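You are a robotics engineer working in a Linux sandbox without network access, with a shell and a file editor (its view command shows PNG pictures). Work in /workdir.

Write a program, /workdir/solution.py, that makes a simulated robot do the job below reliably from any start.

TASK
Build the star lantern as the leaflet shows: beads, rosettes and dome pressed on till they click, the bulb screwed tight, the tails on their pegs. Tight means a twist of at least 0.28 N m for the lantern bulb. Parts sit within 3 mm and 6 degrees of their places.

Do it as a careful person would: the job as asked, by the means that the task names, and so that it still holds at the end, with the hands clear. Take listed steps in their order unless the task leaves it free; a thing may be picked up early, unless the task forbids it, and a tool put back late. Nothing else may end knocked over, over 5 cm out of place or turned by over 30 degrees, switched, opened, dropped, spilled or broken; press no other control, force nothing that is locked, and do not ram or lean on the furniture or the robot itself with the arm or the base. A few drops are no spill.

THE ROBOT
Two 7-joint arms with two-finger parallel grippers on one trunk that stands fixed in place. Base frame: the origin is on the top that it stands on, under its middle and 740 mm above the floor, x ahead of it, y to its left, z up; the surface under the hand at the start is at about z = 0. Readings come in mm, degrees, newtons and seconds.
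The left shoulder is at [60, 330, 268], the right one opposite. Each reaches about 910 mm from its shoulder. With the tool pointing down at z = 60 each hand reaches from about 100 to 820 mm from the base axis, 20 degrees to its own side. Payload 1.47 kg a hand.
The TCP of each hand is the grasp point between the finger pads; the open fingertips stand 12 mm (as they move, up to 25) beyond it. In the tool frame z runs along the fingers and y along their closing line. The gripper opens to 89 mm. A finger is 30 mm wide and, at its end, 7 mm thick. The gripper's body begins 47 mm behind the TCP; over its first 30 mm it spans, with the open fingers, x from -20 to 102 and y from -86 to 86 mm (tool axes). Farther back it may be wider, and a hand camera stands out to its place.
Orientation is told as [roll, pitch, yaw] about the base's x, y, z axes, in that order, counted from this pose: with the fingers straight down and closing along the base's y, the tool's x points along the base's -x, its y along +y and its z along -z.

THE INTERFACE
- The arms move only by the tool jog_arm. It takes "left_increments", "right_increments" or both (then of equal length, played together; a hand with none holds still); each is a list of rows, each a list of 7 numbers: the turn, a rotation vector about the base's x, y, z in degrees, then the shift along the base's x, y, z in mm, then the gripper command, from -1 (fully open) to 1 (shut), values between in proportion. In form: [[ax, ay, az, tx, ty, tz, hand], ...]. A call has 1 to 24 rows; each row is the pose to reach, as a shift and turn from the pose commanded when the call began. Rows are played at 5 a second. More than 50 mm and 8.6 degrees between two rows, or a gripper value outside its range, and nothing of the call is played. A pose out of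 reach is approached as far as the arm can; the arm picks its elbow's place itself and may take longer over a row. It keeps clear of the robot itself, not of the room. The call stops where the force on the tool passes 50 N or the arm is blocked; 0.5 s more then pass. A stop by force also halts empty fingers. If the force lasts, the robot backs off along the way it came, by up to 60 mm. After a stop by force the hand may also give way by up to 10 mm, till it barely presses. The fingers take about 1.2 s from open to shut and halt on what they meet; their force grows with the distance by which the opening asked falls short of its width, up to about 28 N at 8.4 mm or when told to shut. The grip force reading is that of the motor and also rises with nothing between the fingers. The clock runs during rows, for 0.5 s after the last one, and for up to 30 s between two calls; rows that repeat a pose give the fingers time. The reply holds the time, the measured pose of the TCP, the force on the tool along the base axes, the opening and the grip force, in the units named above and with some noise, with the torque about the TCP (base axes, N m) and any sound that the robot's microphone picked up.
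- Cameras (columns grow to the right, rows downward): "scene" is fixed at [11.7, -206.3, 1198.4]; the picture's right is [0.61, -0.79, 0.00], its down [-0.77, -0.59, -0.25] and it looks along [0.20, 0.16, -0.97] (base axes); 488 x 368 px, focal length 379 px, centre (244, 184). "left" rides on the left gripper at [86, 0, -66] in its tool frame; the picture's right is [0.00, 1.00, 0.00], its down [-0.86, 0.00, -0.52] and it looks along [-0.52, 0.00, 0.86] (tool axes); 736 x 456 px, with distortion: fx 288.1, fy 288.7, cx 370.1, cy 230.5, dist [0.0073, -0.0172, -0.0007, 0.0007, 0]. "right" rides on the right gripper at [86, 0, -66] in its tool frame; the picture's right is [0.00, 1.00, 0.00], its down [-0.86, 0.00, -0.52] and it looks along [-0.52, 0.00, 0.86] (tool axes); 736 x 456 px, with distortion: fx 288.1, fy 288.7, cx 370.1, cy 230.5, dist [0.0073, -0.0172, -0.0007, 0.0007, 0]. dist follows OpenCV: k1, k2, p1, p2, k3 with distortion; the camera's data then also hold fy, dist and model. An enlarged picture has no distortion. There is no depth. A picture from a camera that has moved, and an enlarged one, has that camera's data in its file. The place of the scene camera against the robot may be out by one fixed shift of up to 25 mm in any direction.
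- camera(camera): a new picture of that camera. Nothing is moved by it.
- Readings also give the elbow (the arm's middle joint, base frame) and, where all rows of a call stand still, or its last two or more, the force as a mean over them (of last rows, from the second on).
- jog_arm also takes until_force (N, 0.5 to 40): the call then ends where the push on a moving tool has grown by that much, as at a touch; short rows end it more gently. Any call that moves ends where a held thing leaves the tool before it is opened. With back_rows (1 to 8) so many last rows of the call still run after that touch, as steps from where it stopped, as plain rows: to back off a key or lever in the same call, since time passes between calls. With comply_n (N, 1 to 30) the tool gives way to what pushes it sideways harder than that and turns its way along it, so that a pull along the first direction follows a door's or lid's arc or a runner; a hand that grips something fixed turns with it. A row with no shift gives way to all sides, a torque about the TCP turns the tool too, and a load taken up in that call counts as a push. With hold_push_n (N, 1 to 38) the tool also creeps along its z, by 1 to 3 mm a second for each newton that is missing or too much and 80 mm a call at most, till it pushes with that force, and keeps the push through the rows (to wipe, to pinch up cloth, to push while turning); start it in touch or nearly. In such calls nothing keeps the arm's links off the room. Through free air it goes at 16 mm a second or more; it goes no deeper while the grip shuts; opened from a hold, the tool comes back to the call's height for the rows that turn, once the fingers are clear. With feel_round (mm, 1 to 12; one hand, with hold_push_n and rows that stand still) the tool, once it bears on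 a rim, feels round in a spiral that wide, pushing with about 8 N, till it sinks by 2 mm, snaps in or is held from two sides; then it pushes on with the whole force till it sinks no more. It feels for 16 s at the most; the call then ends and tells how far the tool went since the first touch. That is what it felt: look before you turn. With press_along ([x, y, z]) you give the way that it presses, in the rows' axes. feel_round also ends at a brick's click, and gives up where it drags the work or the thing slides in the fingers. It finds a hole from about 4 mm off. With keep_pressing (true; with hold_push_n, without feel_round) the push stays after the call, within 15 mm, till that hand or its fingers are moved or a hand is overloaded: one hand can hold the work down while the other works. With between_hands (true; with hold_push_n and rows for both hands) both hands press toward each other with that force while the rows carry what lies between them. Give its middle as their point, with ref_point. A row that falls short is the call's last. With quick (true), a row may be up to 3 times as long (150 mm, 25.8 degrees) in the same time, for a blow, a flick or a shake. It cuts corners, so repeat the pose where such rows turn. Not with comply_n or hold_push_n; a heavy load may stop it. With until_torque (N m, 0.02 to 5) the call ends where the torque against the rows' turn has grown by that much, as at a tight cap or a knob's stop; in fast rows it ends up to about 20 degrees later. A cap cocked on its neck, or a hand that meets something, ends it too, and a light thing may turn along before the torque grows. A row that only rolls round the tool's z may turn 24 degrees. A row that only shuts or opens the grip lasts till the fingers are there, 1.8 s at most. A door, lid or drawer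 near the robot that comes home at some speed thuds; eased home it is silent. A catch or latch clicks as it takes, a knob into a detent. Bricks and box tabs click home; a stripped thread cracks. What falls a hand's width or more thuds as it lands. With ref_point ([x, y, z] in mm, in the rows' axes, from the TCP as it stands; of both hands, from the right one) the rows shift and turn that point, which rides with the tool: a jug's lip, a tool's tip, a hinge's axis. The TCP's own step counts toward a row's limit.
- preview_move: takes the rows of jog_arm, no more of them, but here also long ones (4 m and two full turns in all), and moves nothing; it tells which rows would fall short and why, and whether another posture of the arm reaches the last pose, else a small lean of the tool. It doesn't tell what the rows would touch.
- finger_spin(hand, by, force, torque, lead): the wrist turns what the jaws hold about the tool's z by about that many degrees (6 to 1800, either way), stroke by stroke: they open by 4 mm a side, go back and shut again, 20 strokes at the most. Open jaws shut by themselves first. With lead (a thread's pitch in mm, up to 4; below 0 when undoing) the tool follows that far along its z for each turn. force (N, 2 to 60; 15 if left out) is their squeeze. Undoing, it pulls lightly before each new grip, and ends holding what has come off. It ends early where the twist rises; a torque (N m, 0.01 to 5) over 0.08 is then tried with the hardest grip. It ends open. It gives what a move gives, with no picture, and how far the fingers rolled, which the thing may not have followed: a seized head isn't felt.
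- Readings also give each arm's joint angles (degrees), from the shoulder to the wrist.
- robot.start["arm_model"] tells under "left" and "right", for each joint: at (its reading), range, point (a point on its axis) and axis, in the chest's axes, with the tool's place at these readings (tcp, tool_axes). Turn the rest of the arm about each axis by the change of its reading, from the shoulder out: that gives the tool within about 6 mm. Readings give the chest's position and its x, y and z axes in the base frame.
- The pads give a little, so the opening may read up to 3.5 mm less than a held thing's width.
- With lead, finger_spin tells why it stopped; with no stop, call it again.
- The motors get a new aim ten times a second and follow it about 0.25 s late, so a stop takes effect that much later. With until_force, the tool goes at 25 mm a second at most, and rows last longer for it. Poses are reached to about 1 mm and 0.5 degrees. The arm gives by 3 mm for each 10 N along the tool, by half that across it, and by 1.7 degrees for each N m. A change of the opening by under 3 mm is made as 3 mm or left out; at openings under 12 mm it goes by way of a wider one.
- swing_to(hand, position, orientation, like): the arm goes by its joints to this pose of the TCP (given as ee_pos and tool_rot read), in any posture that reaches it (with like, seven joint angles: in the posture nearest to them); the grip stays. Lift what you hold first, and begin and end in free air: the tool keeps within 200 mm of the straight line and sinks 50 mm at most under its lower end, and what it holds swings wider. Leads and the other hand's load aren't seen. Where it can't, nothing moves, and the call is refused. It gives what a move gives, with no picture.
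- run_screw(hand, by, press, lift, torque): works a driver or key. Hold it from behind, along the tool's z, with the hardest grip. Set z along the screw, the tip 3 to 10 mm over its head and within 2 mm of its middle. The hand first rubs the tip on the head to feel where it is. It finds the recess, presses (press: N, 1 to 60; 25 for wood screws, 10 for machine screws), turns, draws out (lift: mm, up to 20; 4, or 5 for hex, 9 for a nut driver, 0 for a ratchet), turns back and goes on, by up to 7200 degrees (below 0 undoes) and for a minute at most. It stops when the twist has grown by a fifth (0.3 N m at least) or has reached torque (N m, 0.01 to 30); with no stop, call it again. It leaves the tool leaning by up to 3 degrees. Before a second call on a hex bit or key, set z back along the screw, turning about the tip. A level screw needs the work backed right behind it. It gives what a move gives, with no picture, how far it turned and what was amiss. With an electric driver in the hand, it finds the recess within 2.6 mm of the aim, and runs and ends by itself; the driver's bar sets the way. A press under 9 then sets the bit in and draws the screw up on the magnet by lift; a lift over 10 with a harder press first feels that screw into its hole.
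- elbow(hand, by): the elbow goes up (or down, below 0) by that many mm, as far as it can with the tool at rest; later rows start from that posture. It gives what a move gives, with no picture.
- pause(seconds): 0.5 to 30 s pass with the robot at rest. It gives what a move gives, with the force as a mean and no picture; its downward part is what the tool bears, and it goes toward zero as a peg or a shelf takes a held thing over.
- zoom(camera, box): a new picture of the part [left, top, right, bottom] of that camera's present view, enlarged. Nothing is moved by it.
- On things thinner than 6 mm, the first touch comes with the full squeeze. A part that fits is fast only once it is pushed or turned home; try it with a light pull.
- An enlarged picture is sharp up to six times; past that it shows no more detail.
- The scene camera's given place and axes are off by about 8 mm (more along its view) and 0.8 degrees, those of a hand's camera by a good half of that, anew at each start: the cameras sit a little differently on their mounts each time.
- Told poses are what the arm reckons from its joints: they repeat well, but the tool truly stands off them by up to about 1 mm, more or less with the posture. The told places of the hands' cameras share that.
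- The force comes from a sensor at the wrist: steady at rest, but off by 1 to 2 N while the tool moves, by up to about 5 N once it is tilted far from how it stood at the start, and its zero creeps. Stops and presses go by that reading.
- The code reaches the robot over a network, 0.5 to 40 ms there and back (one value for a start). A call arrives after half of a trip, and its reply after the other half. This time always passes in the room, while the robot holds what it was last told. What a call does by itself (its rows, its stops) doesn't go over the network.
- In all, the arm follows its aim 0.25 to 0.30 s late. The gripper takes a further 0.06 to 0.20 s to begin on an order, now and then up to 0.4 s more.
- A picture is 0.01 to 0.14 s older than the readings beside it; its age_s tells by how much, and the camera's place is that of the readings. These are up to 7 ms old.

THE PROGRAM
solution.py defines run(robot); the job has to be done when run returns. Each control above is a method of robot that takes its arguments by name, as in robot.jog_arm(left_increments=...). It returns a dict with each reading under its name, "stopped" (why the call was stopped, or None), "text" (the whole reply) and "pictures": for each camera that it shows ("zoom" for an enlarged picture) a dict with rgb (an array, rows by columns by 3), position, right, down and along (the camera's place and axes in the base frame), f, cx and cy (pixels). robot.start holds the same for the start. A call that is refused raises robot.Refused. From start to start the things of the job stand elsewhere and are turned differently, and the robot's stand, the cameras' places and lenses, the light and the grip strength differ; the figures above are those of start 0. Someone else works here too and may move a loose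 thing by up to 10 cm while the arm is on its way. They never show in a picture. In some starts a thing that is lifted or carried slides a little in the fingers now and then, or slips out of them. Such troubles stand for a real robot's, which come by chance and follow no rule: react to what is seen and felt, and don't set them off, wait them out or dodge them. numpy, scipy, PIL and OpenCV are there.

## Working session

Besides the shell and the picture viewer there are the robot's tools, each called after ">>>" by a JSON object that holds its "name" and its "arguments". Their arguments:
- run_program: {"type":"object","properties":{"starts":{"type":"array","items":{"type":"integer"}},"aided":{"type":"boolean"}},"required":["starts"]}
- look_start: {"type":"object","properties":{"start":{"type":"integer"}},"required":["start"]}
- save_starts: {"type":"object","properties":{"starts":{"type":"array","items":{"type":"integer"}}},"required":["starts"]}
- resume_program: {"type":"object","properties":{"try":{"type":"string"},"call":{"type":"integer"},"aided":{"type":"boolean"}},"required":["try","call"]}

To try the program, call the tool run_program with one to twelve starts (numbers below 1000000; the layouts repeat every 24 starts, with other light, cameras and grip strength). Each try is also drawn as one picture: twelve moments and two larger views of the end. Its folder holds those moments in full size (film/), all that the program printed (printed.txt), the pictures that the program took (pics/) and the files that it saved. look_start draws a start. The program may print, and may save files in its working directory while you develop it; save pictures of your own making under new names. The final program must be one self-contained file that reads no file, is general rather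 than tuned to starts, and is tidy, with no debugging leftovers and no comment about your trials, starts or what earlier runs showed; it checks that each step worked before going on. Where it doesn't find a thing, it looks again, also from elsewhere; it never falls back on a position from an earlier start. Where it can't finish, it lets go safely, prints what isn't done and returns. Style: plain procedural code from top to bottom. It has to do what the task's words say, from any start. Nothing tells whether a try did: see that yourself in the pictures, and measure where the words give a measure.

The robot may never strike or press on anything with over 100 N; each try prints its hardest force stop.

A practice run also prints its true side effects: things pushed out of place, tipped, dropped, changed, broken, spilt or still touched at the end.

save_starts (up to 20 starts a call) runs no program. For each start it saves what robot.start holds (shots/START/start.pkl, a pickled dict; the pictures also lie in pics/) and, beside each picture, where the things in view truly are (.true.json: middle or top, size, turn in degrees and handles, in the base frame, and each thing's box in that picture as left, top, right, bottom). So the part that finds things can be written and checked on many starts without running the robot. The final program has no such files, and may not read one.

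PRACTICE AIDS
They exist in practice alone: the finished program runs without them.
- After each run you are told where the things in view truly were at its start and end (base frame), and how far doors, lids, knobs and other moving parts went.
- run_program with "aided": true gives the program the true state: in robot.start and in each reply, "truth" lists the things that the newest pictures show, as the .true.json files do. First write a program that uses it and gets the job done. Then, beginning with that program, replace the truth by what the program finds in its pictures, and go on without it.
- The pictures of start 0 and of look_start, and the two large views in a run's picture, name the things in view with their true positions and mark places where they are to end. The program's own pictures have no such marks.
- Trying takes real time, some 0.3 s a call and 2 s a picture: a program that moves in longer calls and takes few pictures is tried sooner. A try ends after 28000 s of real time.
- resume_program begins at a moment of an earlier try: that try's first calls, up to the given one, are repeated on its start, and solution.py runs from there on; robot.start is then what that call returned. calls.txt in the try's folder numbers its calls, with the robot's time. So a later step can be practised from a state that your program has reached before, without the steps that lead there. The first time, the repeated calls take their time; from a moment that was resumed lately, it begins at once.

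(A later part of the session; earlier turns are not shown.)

View /workdir/pics/a.png

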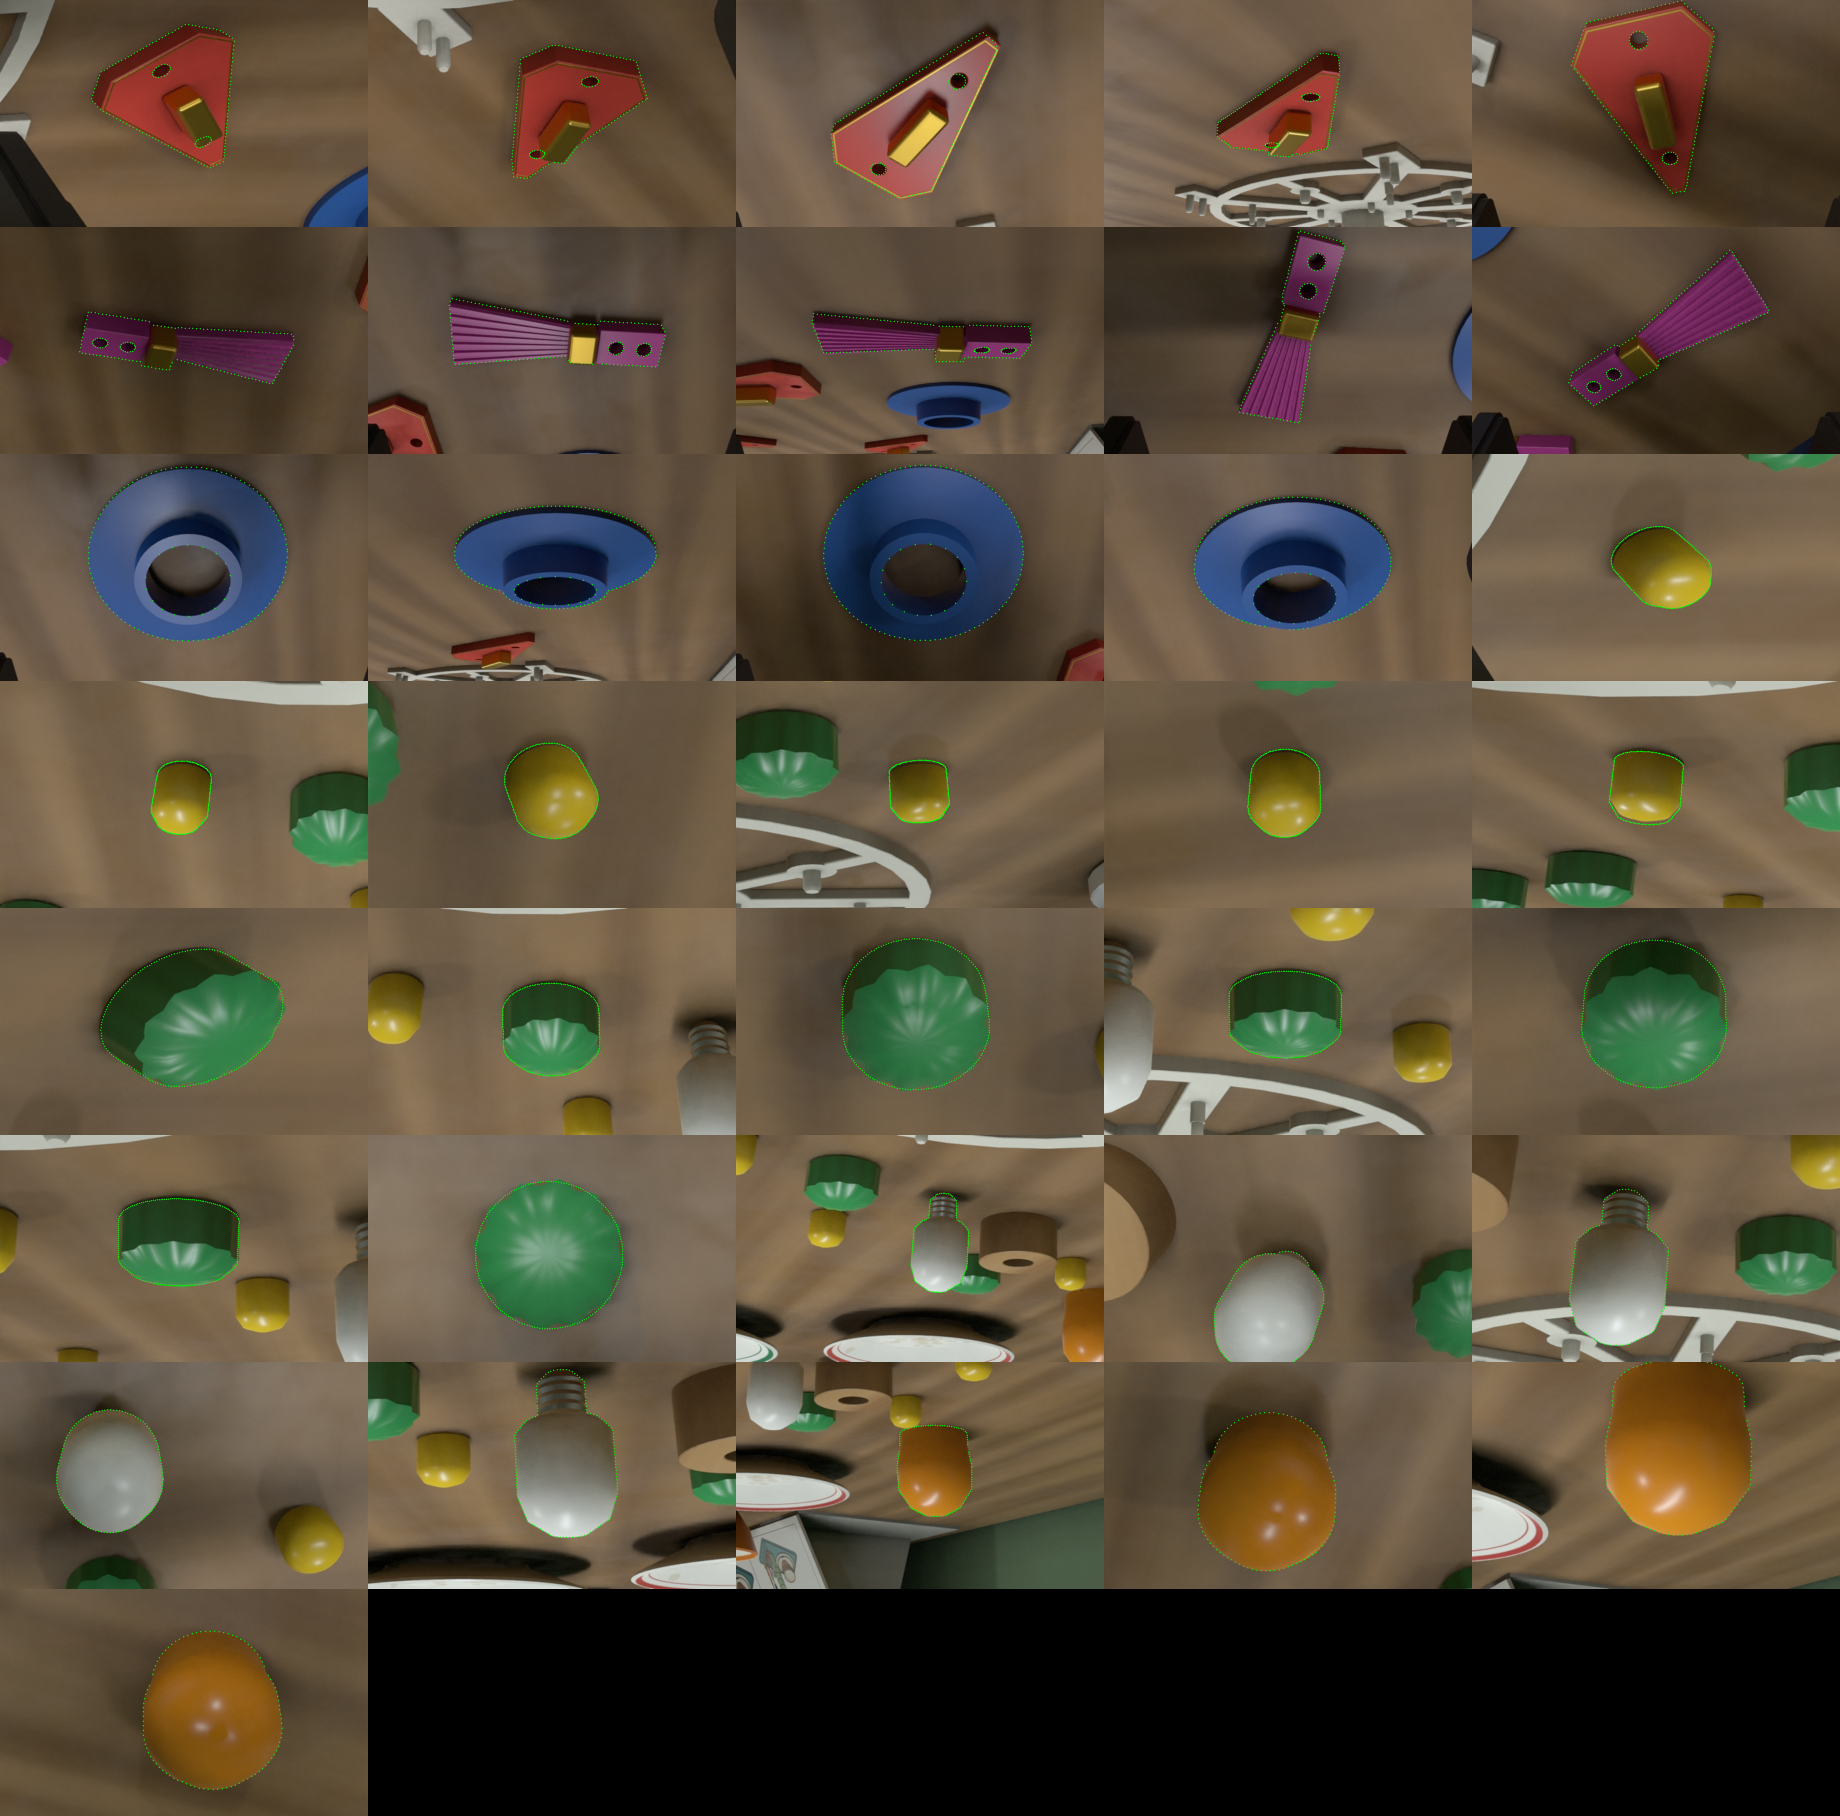

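```bash
cd /workdir && ls . dev src runs && cat src/10_head.py src/20_kit.py
```

```text
.:
dev
pics
runs
shots
solution.py
src
start0

dev:
D.pkl
D2.pkl
base.py
cam.py
lib.py
mont.py
rv.py
t1.py
t2.py
v0.py

runs:
002_start1
004_start0
005_start0
006_start0
006_start22
007_start24
007_start25
007_start26
007_start27
007_start28
007_start29
007_start30
007_start31
007_start32
007_start33
007_start34
007_start35
008_start36
008_start37
008_start38
008_start39
008_start40
008_start41
008_start42
008_start43
008_start44
008_start45
008_start46
008_start47
009_start14
010_start14
011_start0

src:
10_head.py
20_kit.py
30_pics.py
40_fit.py
"""Builds the star lantern: points, beads, collar, rosettes, bulb, dome and tails, in the leaflet's order.

Lengths are in mm and angles in degrees; a pose is a 4 x 4 matrix in the base frame. All that the
program has found out so far is kept in one dict, `job`.
"""
import itertools

import cv2
import numpy as np
from numpy.linalg import inv, norm
from scipy.ndimage import gaussian_filter1d
from scipy.optimize import least_squares
from scipy.spatial.transform import Rotation


# ---------------------------------------------------------------- poses

def pose(x=0.0, y=0.0, z=0.0, yaw=0.0, pitch=0.0, roll=0.0):
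    T = np.eye(4)
    T[:3, :3] = Rotation.from_euler("xyz", [roll, pitch, yaw], degrees=True).as_matrix()
    T[:3, 3] = x, y, z
    return T


def from_vector(v):
    """The pose of a shift v[:3] and a rotation vector v[3:6]."""
    T = np.eye(4)
    T[:3, :3] = cv2.Rodrigues(np.radians(np.array(v[3:6], float)))[0]
    T[:3, 3] = v[:3]
    return T


def to_vector(T):
    return np.r_[T[:3, 3], Rotation.from_matrix(T[:3, :3]).as_rotvec(degrees=True)]


def apply(T, points):
    return np.asarray(points, float) @ T[:3, :3].T + T[:3, 3]


def raised(T, by):
    T = T.copy()
    T[2, 3] += by
    return T


def heading(v):
    return np.degrees(np.arctan2(v[1], v[0]))


def tilt(T):
    return np.degrees(np.arccos(np.clip(T[2, 2], -1, 1)))


def wrap(angle):
    return (angle + 180) % 360 - 180


def circle(angles):
    a = np.radians(angles)
    return np.stack([np.cos(a), np.sin(a), 0 * a], -1)


# ---------------------------------------------------------------- the kit

def lathe(*profile):
    """Corners of a round body, from (radius, height) pairs."""
    return np.vstack([r * circle(np.arange(0, 360, 7.5)) + [0, 0, z] for r, z in profile])


def slab(low, high, *half):
    """Corners of a flat body, from (x, half width) pairs."""
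    return np.array([[x, s * y, z] for x, y in half for s in (1, -1) for z in (low, high)], float)


# Each thing is a union of convex bodies, with its origin on its underside where it is gripped.
BODIES = {
    "point": [slab(0, 8, (-42, 20), (-28, 30.5), (53, 3.5)), slab(8, 18.7, (-18, 5.7), (17, 5.7))],
    "bead": [lathe((9.5, 0), (9.5, 12.5), (7, 16), (0, 17.3))],
    "collar": [lathe((49, 0), (49, 4)), lathe((25, 4), (25, 18))],
    "rosette": [lathe((17, 0), (16.3, 13), (11.5, 16.5), (0, 18))],
    "bulb": [lathe((10, 13.5), (13.3, 17.5), (13.4, 34), (11, 41), (4, 45.5)), lathe((5, 0), (6.7, 3), (6.7, 13))],
    "dome": [lathe((22.5, 10), (24, 22), (23, 38), (16, 48), (7, 52)), lathe((22.5, 0), (22.5, 10))],
    "tail": [slab(0, 10, (-16, 10), (16, 10)), slab(0, 13.7, (16, 8.7), (30, 8.7)), slab(0, 6.5, (30, 8.5), (90, 18))],
    "spool": [lathe((21, 0), (21, 20))],
}
HOLES = {"point": [(-32, 8, 3.7), (30, 8, 3.7)], "tail": [(-7, 10, 3.7), (7, 10, 3.7)],
         "collar": [(0, 18, 19.7)], "spool": [(0, 20, 8)]}        # x, z, radius
# The least and most hue (-90 to 270) and the least saturation of each colour.
COLOURS = {"point": (-14, 15, 0.2), "bead": (38, 64, 0.55), "collar": (200, 250, 0.17), "rosette": (95, 165, 0.2),
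           "dome": (17, 37, 0.76), "tail": (-70, -16, 0.17), "gold": (5, 64, 0.66), "wood": (12, 40, 0.1)}


def frame_edges():
    """Points on the edges of the frame's flat top and their outward normals; its tabs point along -y."""
    points, normals = [], []

    def arc(centre, radius, angles, side):
        points.append(centre + np.reshape(radius, (-1, 1)) * circle(angles))
        normals.append(side * circle(angles))

    def line(a, b, normal, count):
        points.append(np.linspace(a, b, count))
        normals.append(np.tile(normal, (count, 1)))

    def rim(radius, angles, side):
        arc(0, radius * np.cos(np.radians(4.5)) / np.cos(np.radians(angles % 9 - 4.5)), angles, side)

    angles = np.arange(0, 360, 1.5)
    rim(136.87, angles[abs(abs(angles - 270) - 36) > 9], 1)
    for k in range(10):
        a = 90 + 36 * k
        out = circle(a)
        rim(127.13, a + np.arange(6, 31, 1.5), -1)
        arc(0, 49.55, a + np.arange(13, 24, 2.5), 1)
        for s in (1, -1):
            side = circle(a + 90 * s)
            for r0, r1, half, count in [(54, 84, 4.68, 10), (110, 123, 4.68, 6)] if k % 2 else [(54, 123, 7.68, 20)]:
                line(r0 * out + half * side, r1 * out + half * side, side, count)
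            if k % 2:
                arc(97 * out, 10.83, a + s * np.arange(45, 136, 18), 1)
    for s in (1, -1):
        line([s * 90.7, -108, 0], [s * 90.7, -139, 0], [s, 0, 0], 10)
        line([s * 69.2, -123, 0], [s * 69.2, -139, 0], [-s, 0, 0], 6)
        line([s * 72, -142.7, 0], [s * 88, -142.7, 0], [0, -1, 0], 6)
    return np.vstack(points) + [0, 0, 6], np.vstack(normals)


FRAME_POINTS, FRAME_NORMALS = frame_edges()
```

```bash
cd /workdir && cat src/30_pics.py src/40_fit.py
```

```text
# ---------------------------------------------------------------- pictures

DOWN = np.diag([-1.0, 1.0, -1.0, 1.0])      # the tool with its fingers straight down
MOUNT = pose(86.5, 0, -66, pitch=-31.15) @ pose(yaw=90)      # a hand's camera in its tool frame, as built


def finger_length(width):
    """How far the fingertips stand beyond the TCP at this opening."""
    return np.interp(width, [0, 11, 22, 35.5, 53.6, 71.6, 89], [24.2, 25, 25, 24.1, 22, 18.3, 12.1])


def prepared(pic, hand, width):
    """A picture with its told pose, its colours and the place of the fingers in it."""
    pic = dict(pic, hand=hand, told=np.eye(4))
    pic["told"][:3, :3] = Rotation.from_matrix(np.array([pic["right"], pic["down"], pic["along"]]).T).as_matrix()
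    pic["told"][:3, 3] = pic["position"]
    rgb = pic["rgb"].astype(np.float32) / 255
    pic["light"] = rgb ** 2.2
    hue, pic["sat"], pic["val"] = cv2.split(cv2.cvtColor(cv2.GaussianBlur(rgb, (0, 0), 0.8), cv2.COLOR_RGB2HSV))
    pic["hue"] = (hue + 90) % 360 - 90
    tip, half = finger_length(width), width / 2
    fingers = [[[x, s * (half + y), tip - z] for x in (-15, 15) for y, z in section] for s in (1, -1)
               for section in ([(0, 0), (7, 0), (13, 40), (0, 60)], [(0, 38), (22, 38), (60, 80), (0, 80)])]
    pic["fingers"] = [apply(inv(MOUNT), finger) for finger in fingers]
    return pic


def camera_pose(job, pic):
    return pic["told"] @ job["fix"][pic["hand"]]


def pixels(pic, points):
    """Where points, given in the camera's frame, show in the picture."""
    depth = np.maximum(points[..., 2], 1)
    x, y = points[..., 0] / depth, points[..., 1] / depth
    if "dist" in pic:
        k1, k2, p1, p2, k3 = pic["dist"]
        r = np.minimum(x * x + y * y, 3)
        gain, near = 1 + k1 * r + k2 * r ** 2 + k3 * r ** 3, r < 3
        x, y = (x * gain + near * (2 * p1 * x * y + p2 * (r + 2 * x * x)),
                y * gain + near * (2 * p2 * x * y + p1 * (r + 2 * y * y)))
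    return np.stack([pic["cx"] - 0.5 + pic["f"] * x, pic["cy"] - 0.5 + pic.get("fy", pic["f"]) * y], -1)


def point_at(job, pic, uv, height):
    """The point at this height that shows at pixel uv."""
    ray = np.array([0.0, 0.0, 1.0])
    for _ in range(6):
        ray[:2] += (uv - pixels(pic, 100 * ray)) / pic["f"]
    eye = camera_pose(job, pic)
    ray = eye[:3, :3] @ ray
    return eye[:3, 3] + ray * (height - eye[2, 3]) / min(ray[2], -0.01)


def sample(image, uv, outside=0.0):
    """The image's values at the pixels uv (rows by columns by 2, or a plain list)."""
    grid = np.clip(uv, -50, 5000).astype(np.float32)
    if grid.ndim == 2:
        return sample(image, grid[None], outside)[0]
    return cv2.remap(np.asarray(image, np.float32), grid, None, cv2.INTER_LINEAR, borderValue=outside)


def grown(mask, by):
    return cv2.dilate(mask.astype(np.uint8), cv2.getStructuringElement(cv2.MORPH_ELLIPSE, (2 * by + 1,) * 2)) > 0


def shadow(pic, bodies, M):
    """The pixels covered by convex bodies at the pose M in the camera's frame."""
    mask = np.zeros(pic["hue"].shape, np.uint8)
    for body in bodies:
        corners = apply(M, body)
        corners = corners[corners[:, 2] > 10]
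        if len(corners) > 2:
            hull = cv2.convexHull(np.round(np.clip(pixels(pic, corners), -4000, 4000) * 4).astype(np.int32))
            cv2.fillConvexPoly(mask, hull, 1, shift=2)
    return mask > 0


def finger_mask(job, pic):
    return grown(shadow(pic, pic["fingers"], inv(job["fix"][pic["hand"]])), int(pic["f"] / 110))


def colour_mask(pic, kind):
    """The pixels that have this kind's colour."""
    if kind in ("bulb", "frame"):
        blue = cv2.GaussianBlur(pic["light"][..., 2], (0, 0), 0.8)
        size = int(pic["f"] / 5) | 1
        ground = cv2.morphologyEx(blue, cv2.MORPH_OPEN, np.ones((size, size), np.uint8))
        return (pic["sat"] < 0.26) & (pic["val"] > 0.22) & ((blue > 1.9 * ground) | (pic["sat"] < 0.1))
    if kind == "spool":
        around = cv2.medianBlur(np.uint8(255 * pic["val"]), int(pic["f"] / 8) | 1) / 255
        return pic["val"] < 0.7 * around
    low, high, saturation = COLOURS[kind]
    mask = (pic["hue"] > low) & (pic["hue"] < high) & (pic["sat"] > saturation) & (pic["sat"] * pic["val"] > 0.04)
    if kind in ("point", "tail"):
        count, labels = cv2.connectedComponents(np.uint8(~grown(~grown(mask | colour_mask(pic, "gold"), 2), 2)))
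        share = np.bincount(labels[mask], minlength=count) / np.bincount(labels.ravel(), minlength=count).clip(1)
        return (share > 0.4)[labels] & (labels > 0)
    return mask


# ---------------------------------------------------------------- fitting shapes to pictures

def outline(pic, kind, M):
    """Points of a thing that lie on its outline in the picture, and the outline's outward normals there."""
    hulls = []
    for body in BODIES[kind]:
        uv = pixels(pic, apply(M, body))
        order = cv2.convexHull(uv.astype(np.float32), returnPoints=False)[:, 0]
        order = np.r_[order, order[0]]
        sides = np.diff(uv[order], axis=0)
        lengths = norm(sides, axis=1) + 1e-9
        hulls.append((body[order], uv[order[:-1]], sides[:, ::-1] * [1, -1] / lengths[:, None], lengths))
    step = sum(hull[3].sum() for hull in hulls) / 180
    points, normals = [], []
    for corners, _, outward, lengths in hulls:
        ends = np.r_[0, np.cumsum(lengths)]
        along = np.arange(step / 2, ends[-1], step)
        own = np.stack([np.interp(along, ends, corners[:, k]) for k in range(3)], -1)
        uv, free = pixels(pic, apply(M, own)), np.ones(len(own), bool)
        for other, starts, others_outward, _ in hulls:
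            if other is not corners:
                free &= ((uv[:, None] - starts) * others_outward).sum(2).max(1) > 2
        points.append(own[free])
        normals.append(outward[np.searchsorted(ends, along) - 1][free])
    return np.vstack(points), np.vstack(normals)


def flat_normals(pic, M, points, normals):
    """The normals in the picture of edges that lie level in a thing."""
    uv = pixels(pic, apply(M, points))
    across = (pixels(pic, apply(M, points + 0.1 * np.cross(normals, [0, 0, 1]))) - uv)[:, ::-1] * [1, -1]
    return across / (norm(across, axis=1)[:, None] + 1e-9)


def find_edges(image, seen, uv, normals, reach):
    """Along each normal, the offset to the best edge within reach: a drop in a grey image, any change in colours.

    Returns the offsets, where an edge was found, and where one could have been seen.
    """
    steps = np.arange(-reach - 3, reach + 3.01, 1 / 3)
    grid = uv[:, None] + normals[:, None] * steps[:, None]
    along = normals[:, None, ::-1] * [1, -1]
    profile = sum(sample(image, grid + k * along) for k in (-1.2, 0, 1.2)) / 3
    slope = 3 * gaussian_filter1d(profile, 2.2, axis=1, order=1)
    slope, level = (norm(slope, axis=2), norm(profile, axis=2)) if image.ndim == 3 else (-slope, profile)
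    before, here, after = slope[:, 8:-10], slope[:, 9:-9], slope[:, 10:-8]
    in_sight = sample(seen, grid[:, 9:-9]) > 0.99
    peaks = in_sight & (here > before) & (here >= after) & (here > 0.04 * level[:, 9:-9] + 0.001)
    best = (peaks * here * (1 - 0.6 * abs(steps[9:-9]) / reach)).argmax(1)
    a, b, c, found = (values[np.arange(len(uv)), best] for values in (before, here, after, peaks))
    return steps[9:-9][best] + (a - c) / np.where(found, a - 2 * b + c, 1) / 6, found, sample(seen, uv) > 0.99


def pull(pic, start, v, spread, points, normals, offsets, tolerance):
    """Changes v so that the points, at the pose start @ from_vector(v), move by their offsets along their normals.

    `spread` tells how far each entry of v is expected to be from zero.
    """
    def across(w):
        return (pixels(pic, apply(start @ from_vector(w), points)) * normals).sum(1)

    goal = across(v) + offsets
    noise = 0.03 * np.sqrt(len(points)) * pic["f"] / norm(start[:3, 3])
    slopes = np.stack([(across(v + 0.01 * e) - across(v)) / 0.01 for e in np.eye(6)], 1)
    stiffness = np.diag(1 / np.square(spread))
    for width in (3 * tolerance, 2 * tolerance, tolerance, tolerance):
        miss = goal - across(v)
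        weighted = slopes.T / (1 + (miss / width) ** 2) ** 2 / noise ** 2
        v = v + np.linalg.solve(weighted @ slopes + stiffness, weighted @ miss - stiffness @ v)
    return v


def in_sight(job, pic, things=()):
    """The pixels hidden neither by the fingers nor by these things, and not at the picture's border."""
    seen = ~finger_mask(job, pic)
    to_camera = inv(camera_pose(job, pic))
    for thing in things:
        seen &= ~grown(shadow(pic, BODIES[thing["kind"]], to_camera @ thing["pose"]), 4)
    seen[:5] = seen[-5:] = seen[:, :5] = seen[:, -5:] = False
    return seen.astype(np.float32)


def fit_part(job, pic, kind, guess, spread, reach=6.0):
    """The pose of a thing that lies within `reach` mm of the guess, and the share of its outline that matches."""
    eye, seen = camera_pose(job, pic), in_sight(job, pic)
    middle = pose(z=np.vstack(BODIES[kind])[:, 2].max() / 2)
    start, v = inv(eye) @ guess @ middle, np.zeros(6)
    scale = pic["f"] / norm(start[:3, 3])
    rough = pic["light"] ** 0.45 if kind in ("bulb", "spool") else colour_mask(pic, kind).astype(np.float32)
    stages = [(rough, max(3.0, scale * reach * share)) for share in (1, 1, 0.6, 0.3, 0.15)] + [(pic["light"], 2.5)] * 3
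    for image, span in stages:
        M = start @ from_vector(v) @ inv(middle)
        points, normals = outline(pic, kind, M)
        if image is not rough and apply(inv(M), [0, 0, 0])[2] > 40:
            for x, z, radius in HOLES.get(kind, []):
                ring = circle(np.arange(0, 360, 15))
                points = np.vstack([points, radius * ring + [x, 0, z]])
                normals = np.vstack([normals, flat_normals(pic, M, points[-len(ring):], ring)])
        offsets, found, visible = find_edges(image, seen, pixels(pic, apply(M, points)), normals, span)
        if found.sum() < 15:
            return guess, 0.0
        v = pull(pic, start, v, spread, apply(inv(middle), points[found]), normals[found], offsets[found], span / 2)
    match = (found & visible & (abs(offsets) < max(1.2, 0.3 * scale))).sum() / max(visible.sum(), 40)
    return guess @ middle @ from_vector(v) @ inv(middle), match


def fit_frame(job, pic, guess, spread, reach=4.0, things=()):
    """The frame's pose as this picture shows it, and the share of its visible edges that match."""
    seen, image = in_sight(job, pic, things), pic["light"] @ np.float32([0.1, 0.3, 0.6])
    start, v = inv(camera_pose(job, pic)) @ guess, np.zeros(6)
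    scale = pic["f"] / norm(start[:3, 3])
    for share in (1, 1, 0.5, 0.25, 0, 0):
        M, span = start @ from_vector(v), max(2.0, scale * reach * share)
        normals = flat_normals(pic, M, FRAME_POINTS, FRAME_NORMALS)
        offsets, found, visible = find_edges(image, seen, pixels(pic, apply(M, FRAME_POINTS)), normals, span)
        if found.sum() < 50:
            return guess, 0.0
        v = pull(pic, start, v, spread, FRAME_POINTS[found], normals[found], offsets[found], span / 2.5)
    return guess @ from_vector(v), (found & visible & (abs(offsets) < 0.7)).sum() / max(visible.sum(), 120)
```

```bash
cd /workdir && cat dev/base.py dev/lib.py dev/cam.py dev/mont.py; cat solution.py | tail -60
```

```text
import numpy as np, cv2, pickle
from scipy.spatial.transform import Rotation as Rot
R0=np.diag([-1.,1,-1])
S={}
def rot_of(rpy): return Rot.from_euler('xyz',rpy,degrees=True)
def note(r):
    S['r']=r; return r
def pose(h):
    return np.array(S['r'][h+'_ee_pos']), rot_of(S['r'][h+'_tool_rot'])
def goto(h,p,rpy,g=-1,step=45,**kw):
    robot=S['robot']
    while True:
        p0,r0=pose(h)
        d=np.array(p,float)-p0; rv=(rot_of(rpy)*r0.inv()).as_rotvec(degrees=True)
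        n=int(max(1,np.ceil(np.linalg.norm(d)/step),np.ceil(np.linalg.norm(rv)/8)))
        rows=[[*(rv*k/n),*(d*k/n),g] for k in range(1,min(n,24)+1)]
        r=note(robot.jog_arm(**{h+'_increments':[[float(x) for x in w] for w in rows]},**kw))
        if r['stopped']: print('STOP',r['stopped'])
        if n<=24 or r['stopped']: return r
SH={'left':np.array([60.,330]),'right':np.array([60.,-330])}
SG={'left':1,'right':-1}
def fk(h,q):
    m=S['robot'].start['arm_model'][h]
    R=np.eye(3);t=np.zeros(3)
    for a,p,d in zip(m['axis'],m['point'],np.radians(np.array(q)-m['at'])):
        r=Rot.from_rotvec(np.array(a)*d).as_matrix(); p=np.array(p)
        t=t+R@(p-r@p); R=R@r
    return R@m['tcp']+t+[0,0,268], R@np.array(m['tool_axes']).T
def plain_joints(h,p,yaw):
    d=np.array(p[:2])-SH[h]; az=np.degrees(np.arctan2(d[1],d[0])); r=np.hypot(*d)-76; z=p[2]+246.6-268
    L=np.hypot(r,z); a,b=297.7,351.2
    j2=90-np.degrees(np.arctan2(z,r)+np.arccos(np.clip((a*a+L*L-b*b)/(2*a*L),-1,1)))-10.16
    j4=180-np.degrees(np.arccos(np.clip((a*a+b*b-L*L)/(2*a*b),-1,1)))+22.9
    psi=(yaw-az)%360
    return [float(x) for x in (-SG[h]*az,j2,0,j4,0,180-j2-j4,SG[h]*(psi-180))]
def polar(h,az,r,z):
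    return [float(SH[h][0]+r*np.cos(np.radians(az))),float(SH[h][1]+r*np.sin(np.radians(az))),float(z)]
def wrap(a): return (a+180)%360-180
def swing(h,p,yaw):
    r=note(S['robot'].swing_to(hand=h,position=p,orientation=[0,0,float(wrap(yaw))],like=plain_joints(h,p,yaw)))
    if r["stopped"]: print(r["stopped"])
    return r
import glob,pickle,sys,json
sys.path.insert(0,'/workdir/dev')
exec(compile(''.join(open(f).read() for f in sorted(glob.glob('/workdir/src/*.py'))),'SRC','exec'))
from mont import mont
from cam import load
np.set_printoptions(precision=2,suppress=True,linewidth=170)
def draw(job,pic,kind,T,im=None,col=(0,255,0)):
    if im is None: im=(255*(pic['rgb'][:,:,::-1]/255)**.8).astype(np.uint8).copy()
    M=inv(camera_pose(job,pic))@T
    P=FRAME_POINTS if kind=='frame' else np.vstack([outline(pic,kind,M)[0]]+[r*circle(np.arange(0,360,20))+[x,0,z] for x,z,r in HOLES.get(kind,[])])
    for u,v in np.clip(pixels(pic,apply(M,P)),-100,2000): cv2.circle(im,(int(round(u)),int(round(v))),1,col,-1)
    return im
import json,cv2,numpy as np
def load(png):
    d=json.load(open(png[:-4]+'.json'))
    d={k:(np.array(v,float) if isinstance(v,list) else v) for k,v in d.items()}
    d['rgb']=cv2.imread(png)[:,:,::-1].copy()
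    return d
def proj(p,P):
    d=P-p['position']; z=d@p['along']; x=d@p['right']/z; y=d@p['down']/z
    if 'dist' in p:
        k1,k2,p1,p2,k3=p['dist']; r=x*x+y*y; g=1+k1*r+k2*r*r+k3*r**3
        x,y=x*g+2*p1*x*y+p2*(r+2*x*x), y*g+p1*(r+2*y*y)+2*p2*x*y
    return np.stack([p['cx']+p['f']*x,p['cy']+p.get('fy',p['f'])*y],-1)
def rect(p,c,yaw,z,half,res,grid=10):
    n=int(2*half/res)
    u=(np.arange(n)-n/2)*res
    X,Y=np.meshgrid(u,-u); a=np.radians(yaw)
    P=np.stack([c[0]+X*np.cos(a)-Y*np.sin(a),c[1]+X*np.sin(a)+Y*np.cos(a),0*X+z],-1)
    uv=proj(p,P).astype(np.float32)
    im=cv2.remap(p['rgb'][:,:,::-1],uv[...,0],uv[...,1],cv2.INTER_CUBIC)
    o=im.copy()
    for g in np.arange(-(half//grid)*grid,half,grid):
        k=int(round(n/2+g/res)); col=(0,255,255) if g%(5*grid)==0 else (255,255,0)
        cv2.line(o,(k,0),(k,n),col,1);cv2.line(o,(0,k),(n,k),col,1)
    return cv2.addWeighted(im,.8,o,.2,0)
import sys,cv2,numpy as np
def mont(ims,cols,out,scale=1):
    ims=[cv2.imread(i) if isinstance(i,str) else i for i in ims]
    ims=[cv2.resize(i,None,fx=scale,fy=scale,interpolation=cv2.INTER_AREA if scale<1 else cv2.INTER_CUBIC) for i in ims]
    h=max(i.shape[0] for i in ims);w=max(i.shape[1] for i in ims)
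    rows=(len(ims)+cols-1)//cols
    M=np.zeros((rows*h,cols*w,3),np.uint8)
    for k,i in enumerate(ims):
        if i.ndim==2: i=cv2.cvtColor(i,cv2.COLOR_GRAY2BGR)
        M[k//cols*h:k//cols*h+i.shape[0],k%cols*w:k%cols*w+i.shape[1]]=i
    cv2.imwrite(out,M)
if __name__=='__main__':
    mont(sys.argv[4:],int(sys.argv[2]),sys.argv[1],float(sys.argv[3]))
    m=S['robot'].start['arm_model'][h]
    R=np.eye(3);t=np.zeros(3)
    for a,p,d in zip(m['axis'],m['point'],np.radians(np.array(q)-m['at'])):
        r=Rot.from_rotvec(np.array(a)*d).as_matrix(); p=np.array(p)
        t=t+R@(p-r@p); R=R@r
    return R@m['tcp']+t+[0,0,268], R@np.array(m['tool_axes']).T
def plain_joints(h,p,yaw):
    d=np.array(p[:2])-SH[h]; az=np.degrees(np.arctan2(d[1],d[0])); r=np.hypot(*d)-76; z=p[2]+246.6-268
    L=np.hypot(r,z); a,b=297.7,351.2
    j2=90-np.degrees(np.arctan2(z,r)+np.arccos(np.clip((a*a+L*L-b*b)/(2*a*L),-1,1)))-10.16
    j4=180-np.degrees(np.arccos(np.clip((a*a+b*b-L*L)/(2*a*b),-1,1)))+22.9
    psi=(yaw-az)%360
    return [float(x) for x in (-SG[h]*az,j2,0,j4,0,180-j2-j4,SG[h]*(psi-180))]
def polar(h,az,r,z):
    return [float(SH[h][0]+r*np.cos(np.radians(az))),float(SH[h][1]+r*np.sin(np.radians(az))),float(z)]
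def wrap(a): return (a+180)%360-180
def swing(h,p,yaw):
    r=note(S['robot'].swing_to(hand=h,position=p,orientation=[0,0,float(wrap(yaw))],like=plain_joints(h,p,yaw)))
    if r["stopped"]: print(r["stopped"])
    return r
def camto(h,target,dist,pitch,yaw=0):
    R=rot_of([0,pitch,yaw]).as_matrix()@R0
    along=R@np.array([-0.52,0,0.855])
    c=np.array(target)-along*dist
    p=[float(x) for x in c-R@np.array([86,0,-66.])]
    try:
        note(S['robot'].swing_to(hand=h,position=[p[0],p[1],max(p[2],170)],orientation=[0,0,float(wrap(yaw))],like=plain_joints(h,p,yaw)))
    except S['robot'].Refused as e:
        print('ref',h,p,yaw); return False
    goto(h,p,[0,pitch,yaw]); note(S['robot'].pause(seconds=0.5))
    S['pic']=S['robot'].camera(camera=h)['pictures'][h]
    D.append({'hand':h,'wide':S['pic'],'zoom':{},'read':{k:v for k,v in S['r'].items() if k.startswith(h)}})
    return True
def zoomat(h,name,P,half):
    pic=S['pic']
    d=np.array(P)-pic['position']; z=d@pic['along']
    u=pic['cx']+pic['f']*(d@pic['right'])/z; v=pic['cy']+pic['f']*(d@pic['down'])/z
    w=max(38,half*pic['f']/z)
    if not (w*1.6<u<736-w*1.6 and w<v<456-w): return
    D[-1]['zoom'][name]=S['robot'].zoom(camera=h,box=[int(u-w*1.6),int(v-w),int(u+w*1.6),int(v+w)])['pictures']['zoom']
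D=[]
def run(robot):
    S['robot']=robot; note(robot.start)
    F=[292,-188,10]
    things={'hub':([292,-188,25],45),'point':([346,34,5],55),'collar':([422,202,5],58),'tail':([424,336,5],60),'bulb':([352,-417,25],32),'bead':([246,-375,9],20),'rosette':([300,-387,9],25),'dome':([530,-540,28],42),'tab':([362,-54,12],25),'peg':([299,-292,12],20),'rpeg':([285,-91,12],20)}
    h='left'
    for T,dist,pitch,yaw,names in ((F,250,30,0,['hub']),(F,220,0,0,['hub','tab','point']),(F,200,0,-30,['hub','peg','rpeg']),(F,220,0,60,['tab','point','collar']),(F,220,0,180,['hub','point','tab']),(F,230,0,-120,['hub']),(F,260,-35,-100,['hub','peg','rpeg','tab']),(F,170,0,-100,['hub']),
          ([346,34,5],200,0,-100,['point']),([346,34,5],220,-35,-120,['point']),([346,34,5],180,0,30,['point']),
          ([422,202,5],200,0,-100,['collar']),([422,202,5],220,-35,-100,['collar']),([422,202,5],200,0,90,['collar','tail']),
          ([424,336,5],200,0,-100,['tail','collar']),([424,336,5],220,-35,-100,['tail']),([424,336,5],180,0,180,['tail']),([424,336,5],180,0,40,['tail'])):
        if camto(h,T,dist,pitch,yaw):
            for n in names: zoomat(h,n,*things[n])
    swing(h,polar(h,80,330,330),260)
    h='right'
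    for T,dist,pitch,yaw,names in ((F,250,20,0,['hub']),(F,220,0,180,['hub','bead','rosette','bulb']),(F,200,0,-90,['bead','rosette','bulb','dome']),(F,220,0,120,[]),(F,260,-25,-60,['bulb','dome']),
          ([310,-390,10],200,0,90,['bead','rosette','bulb']),([310,-390,10],260,-35,110,['bead','rosette','bulb']),([310,-390,10],200,0,170,['bead','rosette','bulb']),([310,-390,10],250,-40,-100,['bead','rosette','bulb']),([300,-387,10],200,30,0,['rosette']),
          ([530,-540,28],220,0,110,['dome']),([530,-540,28],260,-38,-60,['dome','bulb']),([530,-540,28],200,0,20,['dome'])):
        if camto(h,T,dist,pitch,yaw):
            for n in names: zoomat(h,n,*things[n])
    pickle.dump(D,open('D.pkl','wb'))
```

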